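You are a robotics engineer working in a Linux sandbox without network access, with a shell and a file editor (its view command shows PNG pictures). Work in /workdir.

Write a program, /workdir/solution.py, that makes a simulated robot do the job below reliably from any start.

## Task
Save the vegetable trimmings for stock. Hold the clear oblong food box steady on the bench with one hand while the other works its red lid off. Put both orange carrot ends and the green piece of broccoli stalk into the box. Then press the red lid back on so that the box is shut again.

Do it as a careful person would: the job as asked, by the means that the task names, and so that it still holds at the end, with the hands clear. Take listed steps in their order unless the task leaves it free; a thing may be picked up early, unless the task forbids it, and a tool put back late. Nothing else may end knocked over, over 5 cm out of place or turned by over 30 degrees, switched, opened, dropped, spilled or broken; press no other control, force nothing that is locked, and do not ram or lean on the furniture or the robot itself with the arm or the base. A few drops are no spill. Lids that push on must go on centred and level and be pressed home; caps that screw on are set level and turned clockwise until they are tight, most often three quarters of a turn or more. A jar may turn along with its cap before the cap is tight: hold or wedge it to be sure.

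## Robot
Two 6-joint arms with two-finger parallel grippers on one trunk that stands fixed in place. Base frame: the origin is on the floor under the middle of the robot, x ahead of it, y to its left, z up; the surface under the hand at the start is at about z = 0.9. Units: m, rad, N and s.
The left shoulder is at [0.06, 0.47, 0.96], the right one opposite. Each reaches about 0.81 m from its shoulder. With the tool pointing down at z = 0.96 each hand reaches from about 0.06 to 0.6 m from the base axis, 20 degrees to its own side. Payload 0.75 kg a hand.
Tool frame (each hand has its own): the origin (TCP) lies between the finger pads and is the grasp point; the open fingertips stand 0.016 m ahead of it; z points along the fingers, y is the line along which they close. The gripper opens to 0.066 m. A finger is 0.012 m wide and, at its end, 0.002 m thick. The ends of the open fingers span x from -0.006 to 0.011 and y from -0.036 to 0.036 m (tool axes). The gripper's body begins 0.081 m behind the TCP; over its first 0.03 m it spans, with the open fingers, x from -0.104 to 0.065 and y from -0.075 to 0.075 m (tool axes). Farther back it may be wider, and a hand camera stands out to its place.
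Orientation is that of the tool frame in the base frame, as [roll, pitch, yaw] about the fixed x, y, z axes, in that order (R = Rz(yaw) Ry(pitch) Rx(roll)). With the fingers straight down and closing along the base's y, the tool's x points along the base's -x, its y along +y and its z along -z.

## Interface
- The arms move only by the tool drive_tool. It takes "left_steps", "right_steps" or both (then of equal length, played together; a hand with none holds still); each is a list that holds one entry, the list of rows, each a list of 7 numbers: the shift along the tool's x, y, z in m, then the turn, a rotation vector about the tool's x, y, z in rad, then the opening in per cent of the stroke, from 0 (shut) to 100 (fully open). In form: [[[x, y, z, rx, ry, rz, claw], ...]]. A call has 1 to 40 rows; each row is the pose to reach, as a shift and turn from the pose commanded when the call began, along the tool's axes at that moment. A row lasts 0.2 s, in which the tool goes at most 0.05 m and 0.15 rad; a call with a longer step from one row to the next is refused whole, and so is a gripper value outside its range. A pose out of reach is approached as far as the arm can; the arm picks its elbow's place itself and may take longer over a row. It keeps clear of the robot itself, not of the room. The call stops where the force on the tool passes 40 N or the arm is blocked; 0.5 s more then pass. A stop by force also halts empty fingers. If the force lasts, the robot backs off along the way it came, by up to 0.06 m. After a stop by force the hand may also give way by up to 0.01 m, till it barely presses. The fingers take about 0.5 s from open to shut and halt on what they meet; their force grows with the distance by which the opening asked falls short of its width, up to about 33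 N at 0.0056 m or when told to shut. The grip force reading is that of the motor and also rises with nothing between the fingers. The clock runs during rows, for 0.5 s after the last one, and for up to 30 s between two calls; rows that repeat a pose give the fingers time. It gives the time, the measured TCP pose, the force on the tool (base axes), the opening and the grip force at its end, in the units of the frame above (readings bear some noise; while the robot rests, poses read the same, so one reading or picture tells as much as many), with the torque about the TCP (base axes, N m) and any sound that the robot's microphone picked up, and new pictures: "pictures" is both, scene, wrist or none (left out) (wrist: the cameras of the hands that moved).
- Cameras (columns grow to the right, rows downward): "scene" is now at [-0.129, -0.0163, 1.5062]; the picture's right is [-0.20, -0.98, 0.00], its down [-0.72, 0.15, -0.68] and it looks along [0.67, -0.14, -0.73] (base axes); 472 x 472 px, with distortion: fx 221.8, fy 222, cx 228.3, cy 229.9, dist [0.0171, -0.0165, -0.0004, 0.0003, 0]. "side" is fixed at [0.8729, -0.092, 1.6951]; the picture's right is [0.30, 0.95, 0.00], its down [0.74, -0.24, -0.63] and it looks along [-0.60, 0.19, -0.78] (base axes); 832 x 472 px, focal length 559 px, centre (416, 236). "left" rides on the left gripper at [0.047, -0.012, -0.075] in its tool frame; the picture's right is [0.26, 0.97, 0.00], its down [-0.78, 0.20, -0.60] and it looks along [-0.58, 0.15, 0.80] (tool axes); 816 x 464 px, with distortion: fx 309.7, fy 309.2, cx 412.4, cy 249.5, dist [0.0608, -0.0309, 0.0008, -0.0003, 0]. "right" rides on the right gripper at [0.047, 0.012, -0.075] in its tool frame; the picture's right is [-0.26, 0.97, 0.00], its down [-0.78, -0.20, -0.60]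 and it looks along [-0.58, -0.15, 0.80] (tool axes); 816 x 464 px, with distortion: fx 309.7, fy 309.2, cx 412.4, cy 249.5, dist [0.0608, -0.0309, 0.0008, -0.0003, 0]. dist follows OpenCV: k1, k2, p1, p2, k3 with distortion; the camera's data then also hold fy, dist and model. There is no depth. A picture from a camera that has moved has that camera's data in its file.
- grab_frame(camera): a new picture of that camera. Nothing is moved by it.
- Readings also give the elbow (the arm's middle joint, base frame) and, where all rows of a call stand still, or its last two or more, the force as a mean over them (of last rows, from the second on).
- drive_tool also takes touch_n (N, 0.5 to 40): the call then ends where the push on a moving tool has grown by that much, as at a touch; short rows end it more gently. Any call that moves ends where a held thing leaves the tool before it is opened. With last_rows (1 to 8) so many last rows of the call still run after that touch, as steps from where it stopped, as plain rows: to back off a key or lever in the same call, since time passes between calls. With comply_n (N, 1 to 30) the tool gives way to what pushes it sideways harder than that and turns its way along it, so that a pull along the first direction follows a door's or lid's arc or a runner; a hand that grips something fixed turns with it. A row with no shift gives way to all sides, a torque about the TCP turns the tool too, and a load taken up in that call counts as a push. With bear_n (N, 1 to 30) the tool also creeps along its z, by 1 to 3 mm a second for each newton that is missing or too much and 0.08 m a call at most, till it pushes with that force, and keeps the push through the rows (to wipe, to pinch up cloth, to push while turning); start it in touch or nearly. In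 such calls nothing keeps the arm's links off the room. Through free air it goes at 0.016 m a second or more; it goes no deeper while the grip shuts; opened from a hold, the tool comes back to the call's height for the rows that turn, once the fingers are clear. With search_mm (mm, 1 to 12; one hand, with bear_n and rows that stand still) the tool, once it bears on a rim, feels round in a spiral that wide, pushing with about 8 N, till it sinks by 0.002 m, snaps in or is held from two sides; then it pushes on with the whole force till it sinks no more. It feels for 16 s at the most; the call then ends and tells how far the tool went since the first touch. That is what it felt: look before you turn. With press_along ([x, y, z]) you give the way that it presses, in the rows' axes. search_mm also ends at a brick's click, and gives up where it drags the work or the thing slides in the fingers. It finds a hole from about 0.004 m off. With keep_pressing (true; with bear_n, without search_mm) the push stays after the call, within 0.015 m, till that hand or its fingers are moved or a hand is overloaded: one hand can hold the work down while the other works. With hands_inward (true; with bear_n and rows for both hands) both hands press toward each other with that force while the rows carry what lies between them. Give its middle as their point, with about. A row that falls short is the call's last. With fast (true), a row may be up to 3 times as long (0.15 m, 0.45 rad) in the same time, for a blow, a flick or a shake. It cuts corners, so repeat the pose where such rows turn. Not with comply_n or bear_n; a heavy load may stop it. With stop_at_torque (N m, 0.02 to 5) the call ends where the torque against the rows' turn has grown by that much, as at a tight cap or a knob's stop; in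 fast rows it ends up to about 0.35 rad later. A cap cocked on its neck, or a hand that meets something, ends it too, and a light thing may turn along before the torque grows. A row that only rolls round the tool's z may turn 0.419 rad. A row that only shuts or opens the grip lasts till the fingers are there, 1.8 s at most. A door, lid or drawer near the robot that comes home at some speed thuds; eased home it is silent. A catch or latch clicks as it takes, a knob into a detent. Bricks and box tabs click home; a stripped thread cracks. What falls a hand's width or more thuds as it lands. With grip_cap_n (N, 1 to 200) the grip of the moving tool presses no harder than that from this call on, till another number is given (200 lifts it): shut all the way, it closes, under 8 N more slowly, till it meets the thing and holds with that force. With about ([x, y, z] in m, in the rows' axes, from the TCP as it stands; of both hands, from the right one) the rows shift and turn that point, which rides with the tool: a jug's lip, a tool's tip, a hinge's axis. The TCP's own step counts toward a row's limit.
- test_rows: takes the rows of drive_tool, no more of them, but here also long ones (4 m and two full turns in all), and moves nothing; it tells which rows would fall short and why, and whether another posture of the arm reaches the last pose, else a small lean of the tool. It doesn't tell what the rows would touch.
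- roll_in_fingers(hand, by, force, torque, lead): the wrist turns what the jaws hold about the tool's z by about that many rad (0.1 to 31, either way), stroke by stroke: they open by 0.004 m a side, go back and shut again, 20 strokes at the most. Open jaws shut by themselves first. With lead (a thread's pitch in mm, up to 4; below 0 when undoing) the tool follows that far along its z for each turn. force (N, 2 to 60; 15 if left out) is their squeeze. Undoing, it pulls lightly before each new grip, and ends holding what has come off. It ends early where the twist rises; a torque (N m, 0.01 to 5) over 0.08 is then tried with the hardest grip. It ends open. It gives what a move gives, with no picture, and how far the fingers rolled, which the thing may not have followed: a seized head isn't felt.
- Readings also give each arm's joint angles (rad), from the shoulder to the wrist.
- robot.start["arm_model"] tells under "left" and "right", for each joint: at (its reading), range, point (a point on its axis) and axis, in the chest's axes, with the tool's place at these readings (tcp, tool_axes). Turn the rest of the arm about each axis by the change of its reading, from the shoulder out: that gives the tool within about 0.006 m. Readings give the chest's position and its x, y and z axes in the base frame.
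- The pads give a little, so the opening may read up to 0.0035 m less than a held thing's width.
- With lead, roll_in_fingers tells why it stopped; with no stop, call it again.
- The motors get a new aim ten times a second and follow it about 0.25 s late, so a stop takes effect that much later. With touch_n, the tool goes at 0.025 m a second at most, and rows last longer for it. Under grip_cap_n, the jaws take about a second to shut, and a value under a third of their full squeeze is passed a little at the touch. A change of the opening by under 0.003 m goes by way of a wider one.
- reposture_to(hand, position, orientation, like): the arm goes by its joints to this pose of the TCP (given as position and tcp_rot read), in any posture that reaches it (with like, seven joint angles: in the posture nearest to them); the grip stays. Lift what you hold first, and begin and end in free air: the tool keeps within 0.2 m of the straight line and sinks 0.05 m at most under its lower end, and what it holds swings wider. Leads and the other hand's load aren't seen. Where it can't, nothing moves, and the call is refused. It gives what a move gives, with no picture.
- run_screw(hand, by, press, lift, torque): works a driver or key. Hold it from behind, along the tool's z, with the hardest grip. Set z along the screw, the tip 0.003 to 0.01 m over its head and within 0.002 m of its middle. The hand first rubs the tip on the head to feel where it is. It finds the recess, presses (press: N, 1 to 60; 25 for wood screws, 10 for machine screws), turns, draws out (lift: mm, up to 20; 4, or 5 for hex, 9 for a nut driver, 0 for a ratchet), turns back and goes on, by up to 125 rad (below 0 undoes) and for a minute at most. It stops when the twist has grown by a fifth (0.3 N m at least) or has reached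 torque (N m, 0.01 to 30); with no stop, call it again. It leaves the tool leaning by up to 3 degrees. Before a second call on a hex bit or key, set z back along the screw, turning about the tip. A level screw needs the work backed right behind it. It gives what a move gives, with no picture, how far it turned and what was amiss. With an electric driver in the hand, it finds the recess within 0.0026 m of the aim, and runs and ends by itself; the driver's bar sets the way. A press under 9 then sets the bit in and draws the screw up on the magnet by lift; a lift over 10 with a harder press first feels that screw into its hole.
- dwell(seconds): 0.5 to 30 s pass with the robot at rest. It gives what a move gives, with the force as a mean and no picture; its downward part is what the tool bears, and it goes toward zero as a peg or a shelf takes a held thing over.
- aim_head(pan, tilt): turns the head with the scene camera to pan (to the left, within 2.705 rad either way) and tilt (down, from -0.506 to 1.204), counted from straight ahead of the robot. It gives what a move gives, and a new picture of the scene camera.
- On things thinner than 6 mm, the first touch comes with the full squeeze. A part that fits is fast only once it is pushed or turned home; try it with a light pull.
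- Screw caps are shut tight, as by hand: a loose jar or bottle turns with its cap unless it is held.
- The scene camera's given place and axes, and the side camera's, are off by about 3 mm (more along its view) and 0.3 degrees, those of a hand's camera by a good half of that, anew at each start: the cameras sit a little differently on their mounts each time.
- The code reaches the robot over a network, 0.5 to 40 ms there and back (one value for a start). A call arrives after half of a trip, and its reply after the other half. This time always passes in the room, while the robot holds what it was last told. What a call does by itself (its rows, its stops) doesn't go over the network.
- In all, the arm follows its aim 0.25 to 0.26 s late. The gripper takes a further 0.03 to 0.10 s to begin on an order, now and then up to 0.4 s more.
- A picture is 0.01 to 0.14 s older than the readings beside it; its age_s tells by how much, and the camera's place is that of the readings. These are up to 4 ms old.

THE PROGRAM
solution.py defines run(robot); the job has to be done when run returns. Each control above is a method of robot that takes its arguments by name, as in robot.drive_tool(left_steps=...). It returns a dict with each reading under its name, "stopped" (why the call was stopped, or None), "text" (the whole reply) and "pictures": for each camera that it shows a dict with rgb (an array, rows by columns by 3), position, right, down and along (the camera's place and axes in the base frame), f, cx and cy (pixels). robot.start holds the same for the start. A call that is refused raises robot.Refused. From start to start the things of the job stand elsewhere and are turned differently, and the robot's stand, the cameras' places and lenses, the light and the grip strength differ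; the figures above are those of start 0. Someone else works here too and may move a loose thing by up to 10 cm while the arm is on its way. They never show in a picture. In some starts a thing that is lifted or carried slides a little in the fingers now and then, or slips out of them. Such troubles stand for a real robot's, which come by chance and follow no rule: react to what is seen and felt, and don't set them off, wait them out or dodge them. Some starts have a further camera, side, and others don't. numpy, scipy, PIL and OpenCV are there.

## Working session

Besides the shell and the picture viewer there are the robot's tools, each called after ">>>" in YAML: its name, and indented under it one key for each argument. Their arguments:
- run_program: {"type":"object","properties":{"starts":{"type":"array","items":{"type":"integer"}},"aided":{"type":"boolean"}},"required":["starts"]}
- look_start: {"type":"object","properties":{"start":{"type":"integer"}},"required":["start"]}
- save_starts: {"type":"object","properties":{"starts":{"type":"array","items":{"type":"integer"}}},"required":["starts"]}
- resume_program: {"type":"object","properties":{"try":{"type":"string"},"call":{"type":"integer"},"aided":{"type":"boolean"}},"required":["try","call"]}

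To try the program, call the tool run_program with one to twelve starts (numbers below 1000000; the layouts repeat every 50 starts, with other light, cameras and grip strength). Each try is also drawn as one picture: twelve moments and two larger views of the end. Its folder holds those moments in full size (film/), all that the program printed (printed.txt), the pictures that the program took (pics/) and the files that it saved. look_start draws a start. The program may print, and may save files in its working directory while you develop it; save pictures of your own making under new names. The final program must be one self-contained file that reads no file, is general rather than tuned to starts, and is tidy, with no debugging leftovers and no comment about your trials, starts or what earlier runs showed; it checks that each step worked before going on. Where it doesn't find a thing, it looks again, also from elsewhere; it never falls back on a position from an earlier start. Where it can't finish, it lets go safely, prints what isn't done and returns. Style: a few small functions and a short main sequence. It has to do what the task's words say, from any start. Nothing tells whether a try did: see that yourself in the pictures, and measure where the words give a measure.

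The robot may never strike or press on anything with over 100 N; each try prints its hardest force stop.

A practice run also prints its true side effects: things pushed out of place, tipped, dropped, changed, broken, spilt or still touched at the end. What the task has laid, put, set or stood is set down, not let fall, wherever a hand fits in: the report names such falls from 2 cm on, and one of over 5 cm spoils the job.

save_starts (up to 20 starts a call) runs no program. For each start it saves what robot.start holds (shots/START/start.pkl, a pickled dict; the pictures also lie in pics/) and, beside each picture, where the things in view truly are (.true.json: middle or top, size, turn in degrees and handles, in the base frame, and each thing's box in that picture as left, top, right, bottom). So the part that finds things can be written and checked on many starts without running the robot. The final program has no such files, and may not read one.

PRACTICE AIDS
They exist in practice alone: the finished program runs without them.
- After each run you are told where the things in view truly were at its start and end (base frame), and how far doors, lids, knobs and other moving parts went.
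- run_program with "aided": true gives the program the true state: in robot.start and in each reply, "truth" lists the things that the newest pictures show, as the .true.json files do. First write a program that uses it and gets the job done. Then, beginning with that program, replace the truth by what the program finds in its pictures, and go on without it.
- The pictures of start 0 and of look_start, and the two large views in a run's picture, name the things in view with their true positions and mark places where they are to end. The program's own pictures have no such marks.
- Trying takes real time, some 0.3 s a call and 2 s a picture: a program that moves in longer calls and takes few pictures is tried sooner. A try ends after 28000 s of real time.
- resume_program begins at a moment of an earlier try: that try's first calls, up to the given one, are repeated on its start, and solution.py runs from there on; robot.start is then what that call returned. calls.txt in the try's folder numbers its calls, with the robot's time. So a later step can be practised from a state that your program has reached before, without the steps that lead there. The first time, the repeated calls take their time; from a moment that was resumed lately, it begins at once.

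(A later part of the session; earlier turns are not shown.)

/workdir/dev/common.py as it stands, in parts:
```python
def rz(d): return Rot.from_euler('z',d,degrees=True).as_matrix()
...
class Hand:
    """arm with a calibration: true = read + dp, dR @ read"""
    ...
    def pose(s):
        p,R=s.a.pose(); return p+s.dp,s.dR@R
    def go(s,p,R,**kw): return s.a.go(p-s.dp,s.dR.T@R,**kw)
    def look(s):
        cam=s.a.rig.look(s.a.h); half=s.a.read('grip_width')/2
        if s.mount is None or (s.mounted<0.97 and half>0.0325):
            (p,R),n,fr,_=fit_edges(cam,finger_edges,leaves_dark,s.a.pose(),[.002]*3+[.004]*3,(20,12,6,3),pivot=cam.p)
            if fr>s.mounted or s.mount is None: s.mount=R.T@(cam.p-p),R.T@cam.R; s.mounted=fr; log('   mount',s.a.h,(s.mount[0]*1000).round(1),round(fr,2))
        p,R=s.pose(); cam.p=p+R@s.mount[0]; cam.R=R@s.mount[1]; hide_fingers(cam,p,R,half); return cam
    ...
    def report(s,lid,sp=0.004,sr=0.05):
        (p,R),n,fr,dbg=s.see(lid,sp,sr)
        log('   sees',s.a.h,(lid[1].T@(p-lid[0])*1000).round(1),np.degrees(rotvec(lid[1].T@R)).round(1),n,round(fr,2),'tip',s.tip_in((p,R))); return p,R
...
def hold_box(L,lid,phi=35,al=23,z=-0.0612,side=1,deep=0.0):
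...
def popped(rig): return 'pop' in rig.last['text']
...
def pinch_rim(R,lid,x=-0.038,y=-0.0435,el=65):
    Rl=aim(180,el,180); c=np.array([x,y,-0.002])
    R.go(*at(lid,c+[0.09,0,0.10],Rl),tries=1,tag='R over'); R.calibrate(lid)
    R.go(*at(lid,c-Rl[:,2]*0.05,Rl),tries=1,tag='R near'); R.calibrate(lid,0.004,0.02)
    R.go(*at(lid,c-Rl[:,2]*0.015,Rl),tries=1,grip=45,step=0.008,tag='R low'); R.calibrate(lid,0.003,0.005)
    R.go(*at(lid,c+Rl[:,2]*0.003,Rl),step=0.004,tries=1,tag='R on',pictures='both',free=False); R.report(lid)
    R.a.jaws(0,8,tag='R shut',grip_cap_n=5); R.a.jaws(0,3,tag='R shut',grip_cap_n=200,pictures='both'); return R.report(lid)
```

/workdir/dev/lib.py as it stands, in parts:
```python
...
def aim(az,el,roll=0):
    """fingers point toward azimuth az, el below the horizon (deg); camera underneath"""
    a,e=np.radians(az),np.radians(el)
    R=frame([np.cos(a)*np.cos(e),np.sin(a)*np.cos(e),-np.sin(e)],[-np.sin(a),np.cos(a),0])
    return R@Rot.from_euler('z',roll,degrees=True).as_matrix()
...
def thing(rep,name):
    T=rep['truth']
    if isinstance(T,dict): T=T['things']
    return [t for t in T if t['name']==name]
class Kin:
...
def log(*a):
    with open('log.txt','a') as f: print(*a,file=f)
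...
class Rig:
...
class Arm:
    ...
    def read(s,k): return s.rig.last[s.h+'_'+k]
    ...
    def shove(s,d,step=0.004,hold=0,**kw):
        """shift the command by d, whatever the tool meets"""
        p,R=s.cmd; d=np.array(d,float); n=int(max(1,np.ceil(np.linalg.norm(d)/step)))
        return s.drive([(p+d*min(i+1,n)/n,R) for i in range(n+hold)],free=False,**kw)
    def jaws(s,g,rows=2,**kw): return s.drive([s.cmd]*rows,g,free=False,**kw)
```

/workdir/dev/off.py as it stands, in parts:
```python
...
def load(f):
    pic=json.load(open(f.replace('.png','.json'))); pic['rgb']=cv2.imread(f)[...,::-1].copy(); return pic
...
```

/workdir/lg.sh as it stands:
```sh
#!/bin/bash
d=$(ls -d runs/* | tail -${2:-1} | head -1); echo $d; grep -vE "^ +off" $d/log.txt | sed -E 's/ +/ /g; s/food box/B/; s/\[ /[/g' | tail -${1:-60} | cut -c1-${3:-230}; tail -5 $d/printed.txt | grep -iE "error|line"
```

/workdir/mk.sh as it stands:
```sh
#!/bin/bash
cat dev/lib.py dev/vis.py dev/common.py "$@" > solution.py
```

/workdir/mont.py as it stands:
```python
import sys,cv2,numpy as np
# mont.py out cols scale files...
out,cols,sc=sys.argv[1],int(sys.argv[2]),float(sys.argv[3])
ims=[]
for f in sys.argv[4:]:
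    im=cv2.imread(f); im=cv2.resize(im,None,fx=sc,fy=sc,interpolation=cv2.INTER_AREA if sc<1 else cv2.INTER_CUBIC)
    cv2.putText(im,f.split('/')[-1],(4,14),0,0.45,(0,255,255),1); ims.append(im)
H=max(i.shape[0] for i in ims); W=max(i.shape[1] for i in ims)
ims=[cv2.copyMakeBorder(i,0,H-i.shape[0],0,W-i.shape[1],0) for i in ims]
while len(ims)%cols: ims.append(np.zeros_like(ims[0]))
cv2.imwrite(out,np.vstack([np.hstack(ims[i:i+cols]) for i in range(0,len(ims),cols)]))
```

View /workdir/v/a.png

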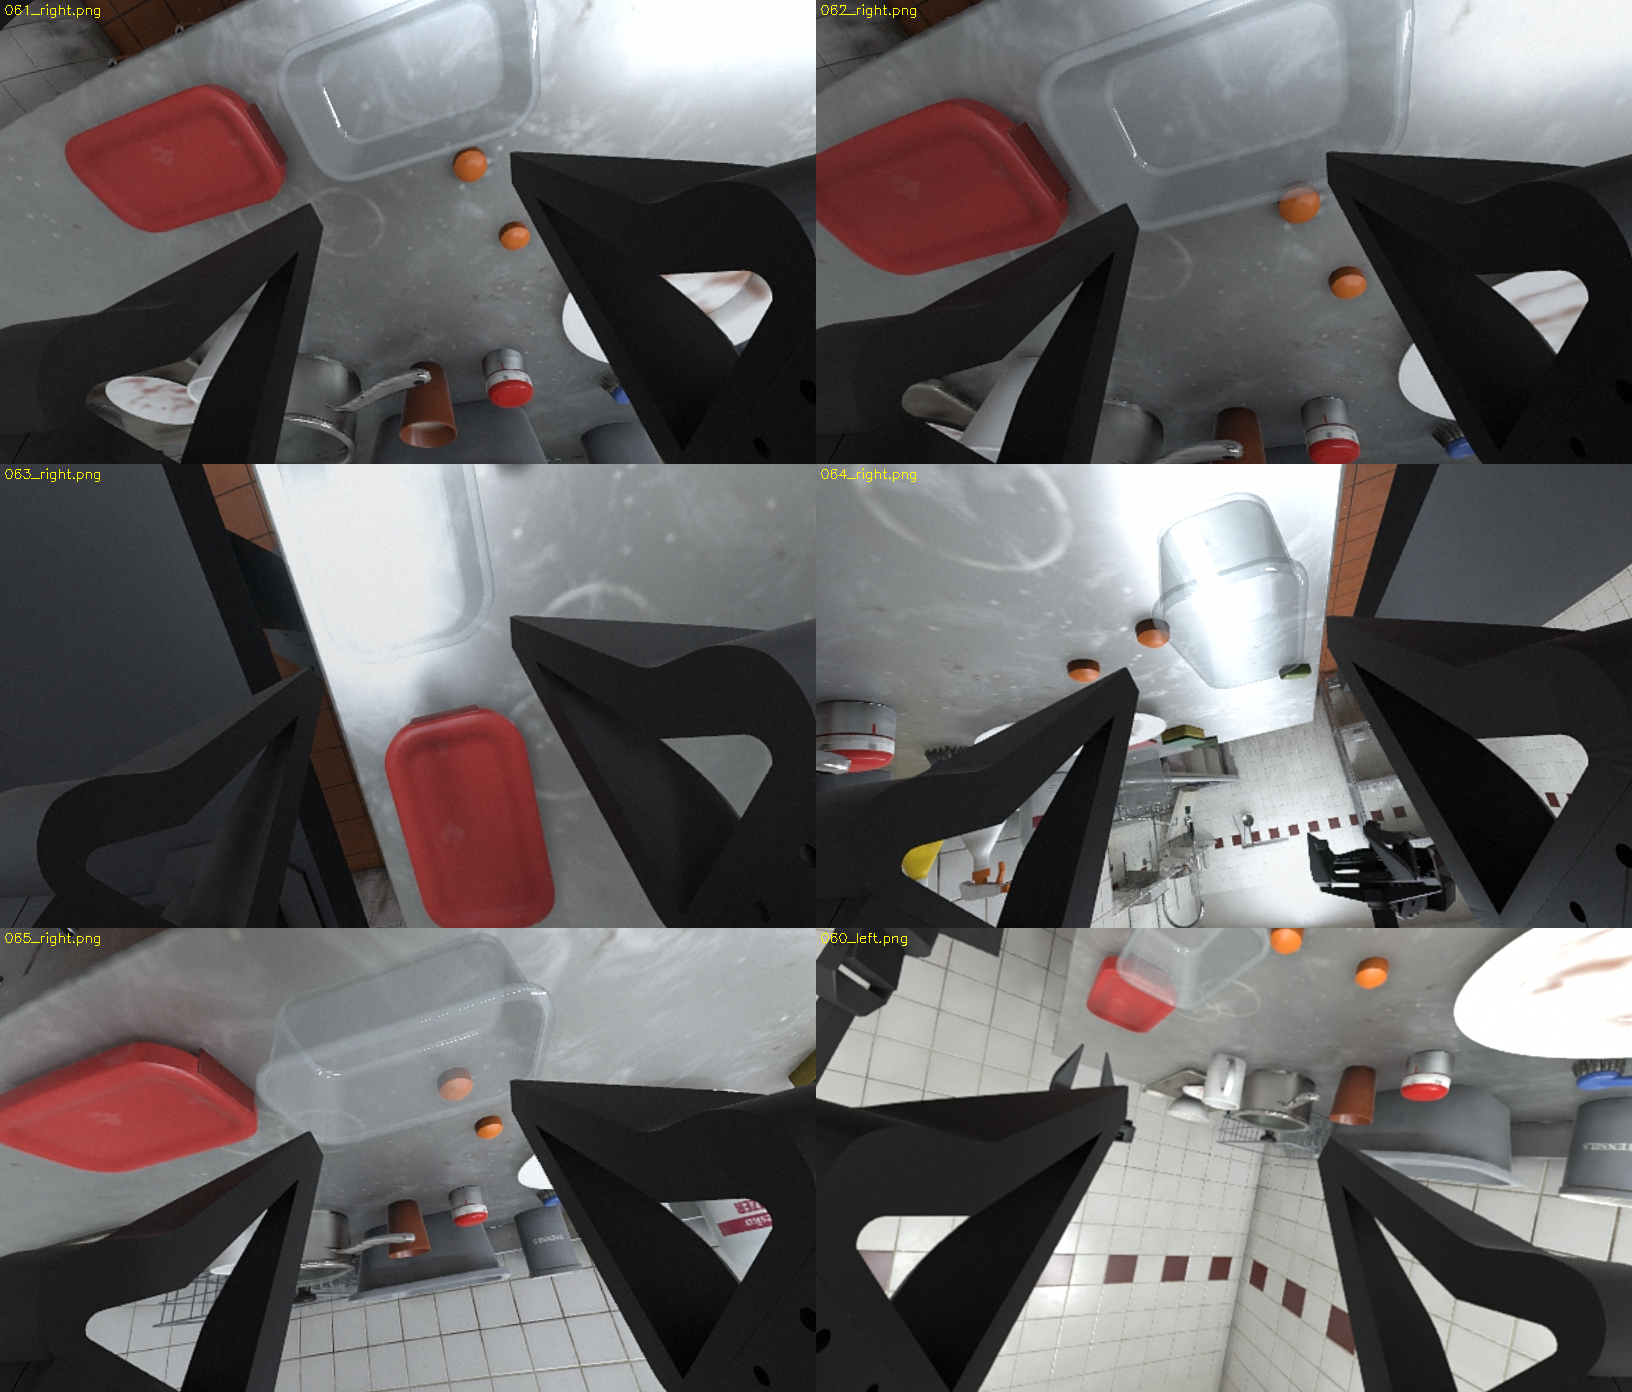

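```bash
cd /workdir; ./lg.sh 70 1 250; tail -60 runs/015_start0/calls.txt | head -40; ls runs/015_start0
```

```text
runs/015_start0
[1] right t=1.6 p=[0.3604 -0.3023 1.098 ] cmd-p=[1.8 -0. -6. ] F=[1.0, 0.2, 6.8] w=0.066 gf=0.1 
 mount right [48.1 13. -77.3] 1.0
target [-56.5379 -5.6131 -61.2 ]
[3] L over left t=5.8 p=[0.3165 0.0007 1.0472] cmd-p=[2.4 -4.8 6.4] F=[-6.7, 10.5, -2.4] w=0.066 gf=0.2 
 mount left [49.3 -12.8 -75.6] 0.96
 calib left [-0.1 3.3 -2.8] [1.7 -0.2 -1.6] 129 0.96 tip [-135.8 -39.3 63.5]
[5] L near left t=7.3 p=[0.3301 -0.0241 0.9975] cmd-p=[-0.4 -0.1 0.1] F=[1.7, -1.1, 6.0] w=0.066 gf=0.0 
 calib left [-2. 0.7 -2.9] [1.6 -0.1 -1.9] 114 0.96 tip [-107.7 -27.3 14.5]
[7] L low left t=9.3 p=[0.3355 -0.0352 0.9502] cmd-p=[2.2 -4.3 4.7] F=[-6.2, 9.4, 6.6] w=0.066 gf=0.1 
 mount left [49.2 -12.9 -75.7] 0.99
 calib left [-4.6 -1.3 -1.3] [1.5 -0.1 -2. ] 63 0.85 tip [-94.8 -24.4 -31.2]
 lateral -2.343220715175697
[9] L low left t=10.8 p=[0.3463 -0.05 0.9377] cmd-p=[1.8 -2.5 5.5] F=[-6.3, 8.7, 6.8] w=0.066 gf=0.0 
 calib left [-4.8 -1.4 -1.1] [1.5 -0.1 -2. ] 49 0.92 tip [-79.7 -13.9 -43.5]
 lateral 1.4220402058868955
[11] L low left t=11.9 p=[0.3492 -0.0614 0.929 ] cmd-p=[-0.7 -3.6 5.6] F=[-6.2, 9.7, 6.5] w=0.066 gf=0.0 
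 calib left [-4.4 -1.7 -1.7] [1.4 -0. -2.1] 50 0.93 tip [-68.1 -10.6 -52.9]
 lateral -0.07277486819563027
[13] L in left t=13.4 p=[0.3544 -0.0718 0.9204] cmd-p=[0. -4.3 5.8] F=[-5.6, 10.0, 6.9] w=0.066 gf=0.0 B [0.363, -0.144, 0.93] y-91.0 t0 | lid [0.363, -0.144, 0.959] y-91.0 t0
 sees left [1.9 2.9 -1.3] [-0.3 1.1 -0.6] 48 0.94 tip [-58.3 -8.6 -61.3]
[15] L shut 3 left t=15.8 p=[0.3546 -0.0723 0.9204] cmd-p=[-0.2 -3.8 5.8] F=[-5.2, 9.9, 5.0] w=0.0629 gf=2.7 B [0.364, -0.144, 0.93] y-92.0 t0 | lid [0.364, -0.144, 0.959] y-92.0 t0
 sees left [2.1 4.1 -1.8] [-0.5 1.4 -1.1] 45 0.96 tip [-57.6 -9.9 -61.1]
[17] L shut 14 left t=18.1 p=[0.3549 -0.0727 0.9208] cmd-p=[-0.5 -3.4 5.4] F=[-6.5, 8.9, 5.1] w=0.0624 gf=11.6 B [0.364, -0.145, 0.93] y-92.0 t0 | lid [0.364, -0.145, 0.959] y-92.0 t0
 sees left [0.3 -0. 0.1] [0.2 0.2 -0. ] 45 0.98 tip [-57.3 -9.8 -61. ]
[19] R over right t=22.1 p=[0.3206 -0.2082 1.0765] cmd-p=[-3.8 -0.5 5. ] F=[13.0, 7.2, 5.1] w=0.066 gf=0.0 
 calib right [3.4 -2.5 -5.4] [-1.1 -0.3 2. ] 60 0.94 tip [54.4 -39.8 92.5]
[21] R near right t=23.6 p=[0.3171 -0.1366 1.0272] cmd-p=[1.2 2.8 -1.1] F=[-9.0, -10.0, -3.7] w=0.066 gf=0.0 
 calib right [-0.1 -2.2 -5.4] [-0.5 -1.1 2.2] 68 0.89 tip [-16.3 -47.4 41.4]
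[23] R low right t=25.3 p=[0.3197 -0.1209 0.9959] cmd-p=[0.1 1.9 -2.9] F=[-0.7, -2.0, 3.3] w=0.03 gf=0.1 
 calib right [-1. -0.7 -5.4] [-0.4 -1.1 2.3] 59 0.58 tip [-32.5 -46.1 9.6]
[25] R on right t=26.9 p=[0.3234 -0.1142 0.9851] cmd-p=[-1.1 2.1 -6.4] F=[0.5, -1.4, 8.9] w=0.03 gf=0.1 B [0.365, -0.146, 0.93] y-92.0 t0 | lid [0.365, -0.146, 0.959] y-92.0 t0
 sees right [0.2 1.1 -0.4] [-0.1 -0.2 0.1] 53 0.65 tip [-39.3 -43.3 -0.8]
[27] R shut right t=34.0 p=[0.3239 -0.1127 0.9849] cmd-p=[-1.6 0.6 -6.2] F=[1.7, -0.7, 8.1] w=0.0122 gf=3.3 
[28] R shut right t=35.1 p=[0.3239 -0.1127 0.985 ] cmd-p=[-1.6 0.6 -6.3] F=[1.5, -1.9, 8.4] w=0.0108 gf=32.7 B [0.365, -0.146, 0.93] y-92.0 t0 | lid [0.365, -0.146, 0.959] y-92.0 t0
 sees right [0.4 1.2 -0.8] [-0.1 0.4 -0.2] 66 0.85 tip [-41. -43.1 -0.9]
[30] lift right t=36.0 p=[0.3239 -0.1127 0.985 ] cmd-p=[-1.6 0.6 -3.3] F=[-2.6, -5.8, 1.4] w=0.0108 gf=33.3 
[31] lift right t=36.7 p=[0.3226 -0.1139 0.9853] cmd-p=[-0.3 1.8 -0.6] F=[-8.1, -9.5, -5.5] w=0.0108 gf=33.0 
[32] lift right t=37.5 p=[0.3216 -0.1145 0.9854] cmd-p=[0.7 2.4 2.3] F=[-9.2, -10.1, -8.5] w=0.0108 gf=33.1 
[33] lift right t=38.2 p=[0.3219 -0.1136 0.9884] cmd-p=[0.4 1.5 2.3] F=[-6.6, -7.8, -4.8] w=0.0108 gf=33.0 ['heard: pop'] 
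 sees right [0.8 -2.3 2.6] [0.4 0. 0. ] 65 0.81 tip [-40.7 -42.9 -0. ]
[35] up right t=39.3 p=[0.3227 -0.1133 0.9942] cmd-p=[0.4 1.1 14.2] F=[2.1, -0.2, -9.7] w=0.0108 gf=32.7 B [0.363, -0.147, 0.931] y-92.0 t0 | lid [0.364, -0.147, 0.968] y-92.0 t0
 L 0.0619 11.6
 sees right [0.7 -2.4 2.5] [0.7 0. 0. ] 68 0.86 tip [-40.7 -42.8 0.3]
[37] up right t=40.3 p=[0.3226 -0.1131 1.0002] cmd-p=[-0.5 0.4 14.3] F=[0.7, 1.3, -8.8] w=0.0108 gf=33.0 B [0.363, -0.147, 0.931] y-92.0 t0 | lid [0.364, -0.146, 0.974] y-92.0 t0
 L 0.0619 11.7
 sees right [0.6 -2.3 2.4] [0.6 0.1 0.1] 68 0.86 tip [-40.7 -42.8 0.3]
[39] up right t=41.6 p=[0.3217 -0.1141 1.009 ] cmd-p=[-0.5 0.7 13.7] F=[1.3, 2.1, -9.3] w=0.0108 gf=32.3 B [0.363, -0.147, 0.93] y-92.0 t0 | lid [0.363, -0.147, 0.983] y-92.0 t0
 L 0.0619 11.7
 sees right [0.7 -2.3 2.4] [0.7 0.2 0.1] 67 0.85 tip [-40.7 -42.8 0.3]
[41] up right t=43.1 p=[0.3213 -0.1143 1.0241] cmd-p=[-0.2 1.1 13.1] F=[1.9, 1.7, -9.7] w=0.0108 gf=33.1 B [0.364, -0.147, 0.93] y-92.0 t0 | lid [0.362, -0.148, 0.998] y-92.0 t0
 L 0.0619 11.8
 sees right [0.8 -2.4 2.6] [0.8 -0.1 0. ] 67 0.85 tip [-40.7 -42.8 0.4]
[45] aside right t=45.4 p=[0.3225 -0.3217 1.0315] cmd-p=[-2.2 -1.8 3. ] F=[12.7, 3.9, 3.1] w=0.0108 gf=32.9 B [0.364, -0.147, 0.93] y-92.0 t0 | lid [0.362, -0.357, 1.006] y-92.0 t1
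[46] down right t=46.6 p=[0.3205 -0.3225 0.9609] cmd-p=[1.1 -2.7 -8.2] F=[1.2, -0.8, 6.2] w=0.0108 gf=32.9 B [0.364, -0.147, 0.93] y-92.0 t0 | lid [0.359, -0.358, 0.935] y-92.0 t2
 sees right [1.1 -2.5 2.3] [0.5 0. -0.2] 69 0.86 tip [-40.9 -42.9 0.4]
[48] down right t=48.1 p=[0.3227 -0.3251 0.9441] cmd-p=[0.2 -2. -6.9] F=[-1.5, 1.4, 8.6] w=0.0108 gf=32.5 B [0.364, -0.147, 0.93] y-92.0 t0 | lid [0.362, -0.359, 0.919] y-91.0 t2
 sees right [0.8 -2.2 2.5] [0.7 0.2 0.3] 69 0.86 tip [-40.9 -42.9 0.2]
[50] let go right t=49.5 p=[0.3226 -0.3252 0.943 ] cmd-p=[0.3 -1.9 -5.8] F=[-1.9, -0.2, 5.5] w=0.0269 gf=0.2 B [0.364, -0.147, 0.93] y-92.0 t0 | lid [0.361, -0.359, 0.918] y-91.0 t0
[51] up right t=50.9 p=[0.3243 -0.3251 1.025 ] cmd-p=[-0.3 -0.7 7.1] F=[1.8, 1.0, -7.8] w=0.0269 gf=0.1 B [0.364, -0.147, 0.93] y-92.0 t0 | lid [0.361, -0.36, 0.918] y-91.0 t0
[53] L open left t=52.3 p=[0.3556 -0.0732 0.9187] cmd-p=[-1.2 -2.9 7.5] F=[-4.5, 5.0, 3.2] w=0.066 gf=0.0 B [0.364, -0.147, 0.93] y-92.0 t0 | lid [0.361, -0.36, 0.918] y-91.0 t0
[54] L back left t=54.2 p=[0.3409 -0.0377 0.9464] cmd-p=[-1.2 1.4 20. ] F=[6.3, -12.6, -8.7] w=0.066 gf=0.0 B [0.364, -0.147, 0.93] y-92.0 t0 | lid [0.361, -0.36, 0.918] y-91.0 t0
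[55] L back left t=55.6 p=[0.3329 -0.0182 1.0265] cmd-p=[-0.1 1.3 25. ] F=[-1.9, -0.6, -9.0] w=0.066 gf=0.0 B [0.364, -0.147, 0.93] y-92.0 t0 | lid [0.361, -0.36, 0.918] y-91.0 t0
[56] L back left t=57.1 p=[0.3228 0.053 1.1382] cmd-p=[-3.5 4.1 21. ] F=[-1.3, -1.1, -8.7] w=0.066 gf=0.0 B [0.364, -0.147, 0.93] y-92.0 t0 | lid [0.361, -0.36, 0.918] y-91.0 t0
[57] view right t=61.1 p=[0.3708 -0.1482 1.1076] cmd-p=[1.4 0.6 -3.1] F=[-14.0, -14.0, -11.6] w=0.0658 gf=0.1 B [0.364, -0.147, 0.93] y-92.0 t0 | lid [0.361, -0.36, 0.918] y-91.0 t0
[58] view right t=62.2 p=[0.3697 -0.1478 1.036 ] cmd-p=[-1.8 -0.4 8.8] F=[15.0, 15.1, 5.4] w=0.0658 gf=0.1 B [0.364, -0.147, 0.93] y-92.0 t0 | lid [0.361, -0.36, 0.918] y-91.0 t0
[59] view right t=66.2 p=[0.3649 -0.2374 1.0431] cmd-p=[-1.3 -0.8 5.3] F=[12.6, 6.9, 3.8] w=0.0658 gf=0.0 B [0.364, -0.147, 0.93] y-92.0 t0 | lid [0.361, -0.36, 0.918] y-91.0 t0
[60] view right t=73.2 p=[0.3635 -0.2753 1.0392] cmd-p=[3.1 0.7 -0.5] F=[-12.7, -0.1, -4.9] w=0.0658 gf=0.0 B [0.364, -0.147, 0.93] y-92.0 t0 | lid [0.361, -0.36, 0.918] y-91.0 t0
[61] view right t=76.9 p=[0.2902 -0.1418 1.0377] cmd-p=[1.5 1.4 0.1] F=[-4.2, -12.2, -4.7] w=0.0658 gf=0.0 B [0.364, -0.147, 0.93] y-92.0 t0 | lid [0.361, -0.36, 0.918] y-91.0 t0
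3 5.8 s drive_tool
4 5.8 s grab_frame
5 7.3 s drive_tool
6 7.3 s grab_frame
7 9.3 s drive_tool
8 9.3 s grab_frame
9 10.8 s drive_tool
10 10.8 s grab_frame
11 11.9 s drive_tool
12 11.9 s grab_frame
13 13.4 s drive_tool
14 13.4 s grab_frame
15 15.8 s drive_tool
16 15.8 s grab_frame
17 18.1 s drive_tool
18 18.1 s grab_frame
19 22.1 s drive_tool
20 22.2 s grab_frame
21 23.6 s drive_tool
22 23.6 s grab_frame
23 25.3 s drive_tool
24 25.3 s grab_frame
25 26.9 s drive_tool
26 27.0 s grab_frame
27 34.0 s drive_tool
28 35.1 s drive_tool
29 35.2 s grab_frame
30 36.0 s drive_tool
31 36.7 s drive_tool
32 37.5 s drive_tool
33 38.2 s drive_tool
34 38.2 s grab_frame
35 39.3 s drive_tool
36 39.3 s grab_frame
37 40.3 s drive_tool
38 40.4 s grab_frame
39 41.6 s drive_tool
40 41.6 s grab_frame
41 43.1 s drive_tool
42 43.1 s grab_frame
calls.txt
film
film.png
log.txt
pics
printed.txt
solution.py
```

```bash
cd /workdir; P=runs/015_start0/pics; python3 mont.py v/a.png 2 1 $P/048_left.png $P/056_left.png $P/058_left.png $P/059_left.png $P/046_right.png $P/054_right.png; python3 - <<'E'
import cv2
im=cv2.imread('/workdir/runs/015_start0/pics/060_scene.png'); cv2.imwrite('/workdir/v/b.png',cv2.resize(im[130:330,120:360],None,fx=4,fy=4,interpolation=cv2.INTER_CUBIC))
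E
```

```text
(no output)
```

View /workdir/v/a.png

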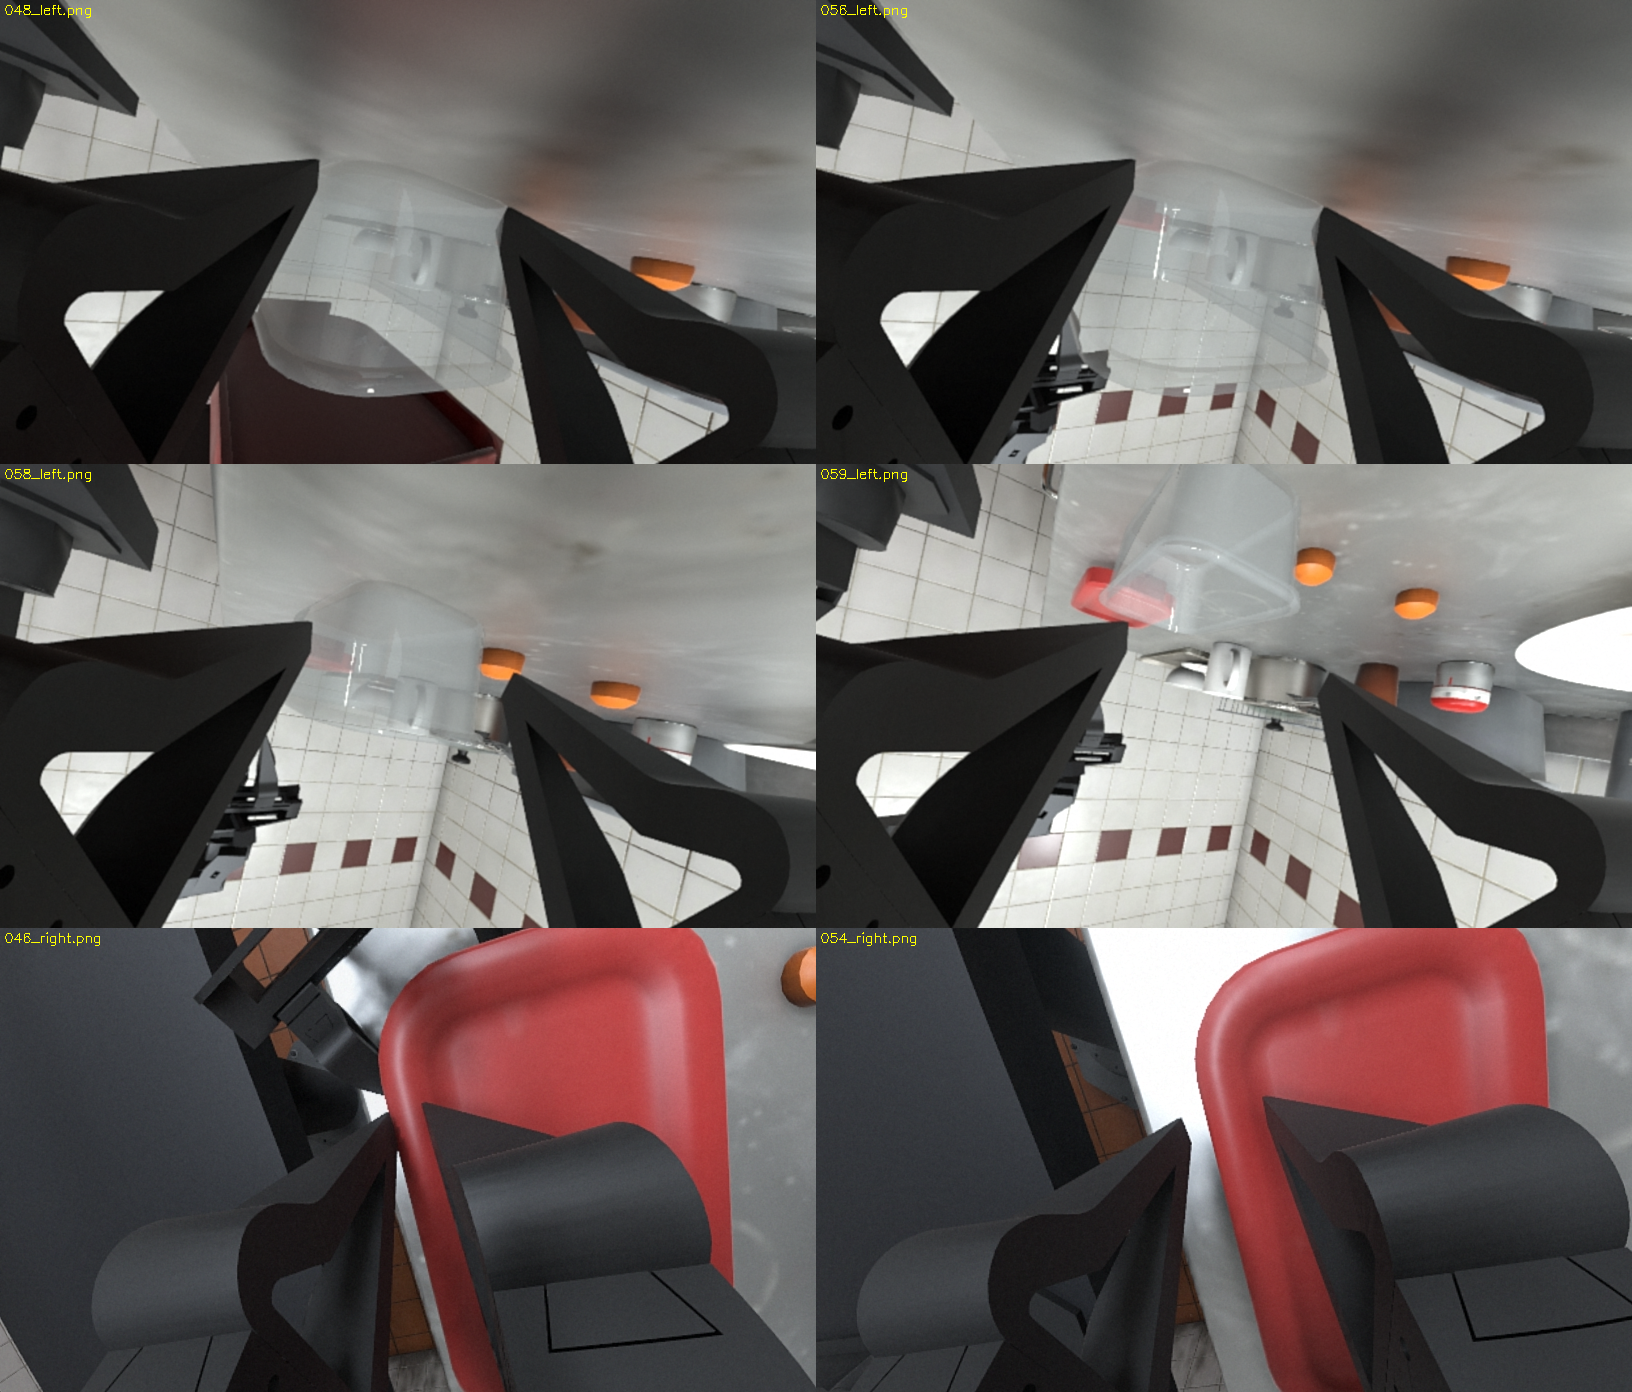

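View /workdir/v/b.png

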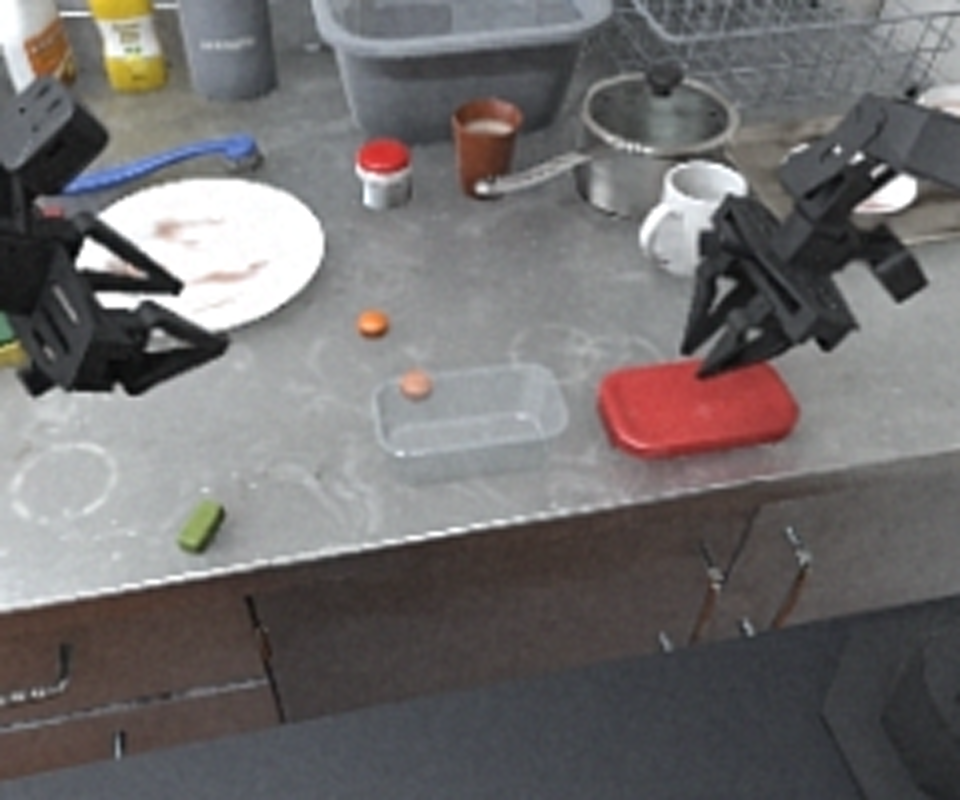

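```bash
cd /workdir; cat >> dev/common.py <<'E'
def keep(rig,L,R,**more):
    st={h:dict(cmd=H.a.cmd,grip=H.a.grip,q=H.a.q,sag=H.a.sag,qc=H.a.qc,dp=H.dp,dR=H.dR,mount=H.mount,mounted=H.mounted,kin=H.a.kin.__dict__) for h,H in(('L',L),('R',R))}
    pickle.dump((st,more,rig.calls),open('state%d.pkl'%rig.calls,'wb')); log('kept',rig.calls)
def restore(robot,f):
    st,more,calls=pickle.load(open(f,'rb')); rig=Rig.__new__(Rig); rig.robot=robot; rig.last=robot.start; rig.calls=calls; out=[]
    for h,n in(('L','left'),('R','right')):
        a=Arm.__new__(Arm); a.rig=rig; a.h=n; a.kin=Kin.__new__(Kin); a.kin.__dict__=st[h]['kin']; H=Hand.__new__(Hand); H.a=a
        for k in('cmd','grip','q','sag','qc'): setattr(a,k,st[h][k])
        for k in('dp','dR','mount','mounted'): setattr(H,k,st[h][k])
        setattr(rig,n,a); out.append(H)
    return rig,out[0],out[1],more
def tc(rig,n): return np.array(thing(rig.last,n)[0]['centre'],float)
E
cat > dev/e11.py <<'E'
def run(robot):
    rig=Rig(robot); L,R=Hand(rig.left),Hand(rig.right)
    c=np.array(thing(robot.start,'lid')[0]['centre']); lid=(np.array([c[0],c[1],0.968]),rz(-90))
    R.go(c+[0,-0.16,0.14],aim(0,90),tries=1); R.look()
    lid=hold_box(L,lid)
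    if L.a.read('grip_width')<0.054: return
    lid=pinch_rim(R,lid)
    for i in range(12):
        R.a.shove([0,0,0.003],tag='lift')
        if popped(rig): break
    R.report(lid); p0,R0=R.pose()
    R.go(p0+[0,0,0.03],R0,tries=1,step=0.004,tag='up',pictures='both')
    L.a.jaws(100,3,tag='L open',pictures='both'); p,Rl=L.pose()
    L.go(p-Rl[:,2]*0.05,Rl,tries=1,step=0.008,tag='L back')
    L.go(p-Rl[:,2]*0.07+[0,0,0.07],Rl,tries=1,tag='L back',pictures='both')
    keep(rig,L,R,lid=lid,p0=p0,R0=R0)
    for d in([0,0],[0.003,0],[-0.003,0],[0,0.003],[0.006,0],[0,-0.006]):
        log('TRIAL',d)
        R.go(R.pose()[0]*[1,1,0]+[0,0,p0[2]+0.028],R0,tries=1,step=0.006,tag='up',pictures='scene')
        for k in range(2):
            e=tc(rig,'food box')[:2]+d-tc(rig,'lid')[:2]
            R.go(R.pose()[0]*[1,1,0]+[e[0],e[1],p0[2]+0.022-0.004*k],R0,tries=1,step=0.004,tag='over',pictures='scene')
        p=R.pose()[0]
        for z in(0.012,0.006,0.002,-0.002):
            R.go([p[0],p[1],p0[2]+z],R0,tries=1,step=0.003,tag='down',pictures='scene',free=False)
        R.a.shove([0,0,-0.004],tag='push',pictures='scene')
        if 'click' in rig.last['text']: break
E
./mk.sh dev/e11.py
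```

```text
(no output)
```

>>> run_program:
  starts: [0]
  aided: true

```text
start 0: the program ran to its end; ended at 98 s after 88 calls; force stops 0; side effects: food box/cap is still touched; picture: runs/016_start0/film.png
truly, at the start (base frame, m): food box middle [0.36, -0.142, 0.93], turned -90.0 degrees; carrot end middle [0.446, -0.118, 0.908], turned -151.0 degrees; broccoli stalk middle [0.321, 0.084, 0.909], turned -32.0 degrees; carrot end middle [0.54, -0.091, 0.908], turned 0.0 degrees; lid middle [0.36, -0.142, 0.959], turned -90.0 degrees; worn scouring pad middle [0.6, 0.5, 0.905]; sponge middle [0.585, 0.298, 0.916]; coffee mug middle [0.58, -0.431, 0.947], turned 110.0 degrees
truly, at the end (base frame, m): food box middle [0.365, -0.136, 0.93], turned -94.0 degrees; carrot end middle [0.446, -0.118, 0.908], turned -151.0 degrees; broccoli stalk middle [0.321, 0.084, 0.909], turned -32.0 degrees; carrot end middle [0.54, -0.091, 0.908], turned 0.0 degrees; lid middle [0.364, -0.142, 0.97], turned -93.0 degrees; dirty plate middle [0.675, 0.078, 0.912], turned -90.0 degrees; sponge middle [0.585, 0.298, 0.916]; coffee mug middle [0.58, -0.431, 0.947], turned 110.0 degrees
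truly, parts that move: top drawer slides from 0 (shut) to 420 (open) mm: 0 at the start, 0 to 0 on the way, 0 at the end; dial turns from 0 (shut) to 355 (open) degrees: 0 at the start, 0 to 0 on the way, 0 at the end; left cupboard door turns from 0 (shut) to 95 (open) degrees: 0 at the start, 0 to 0 on the way, 0 at the end
```

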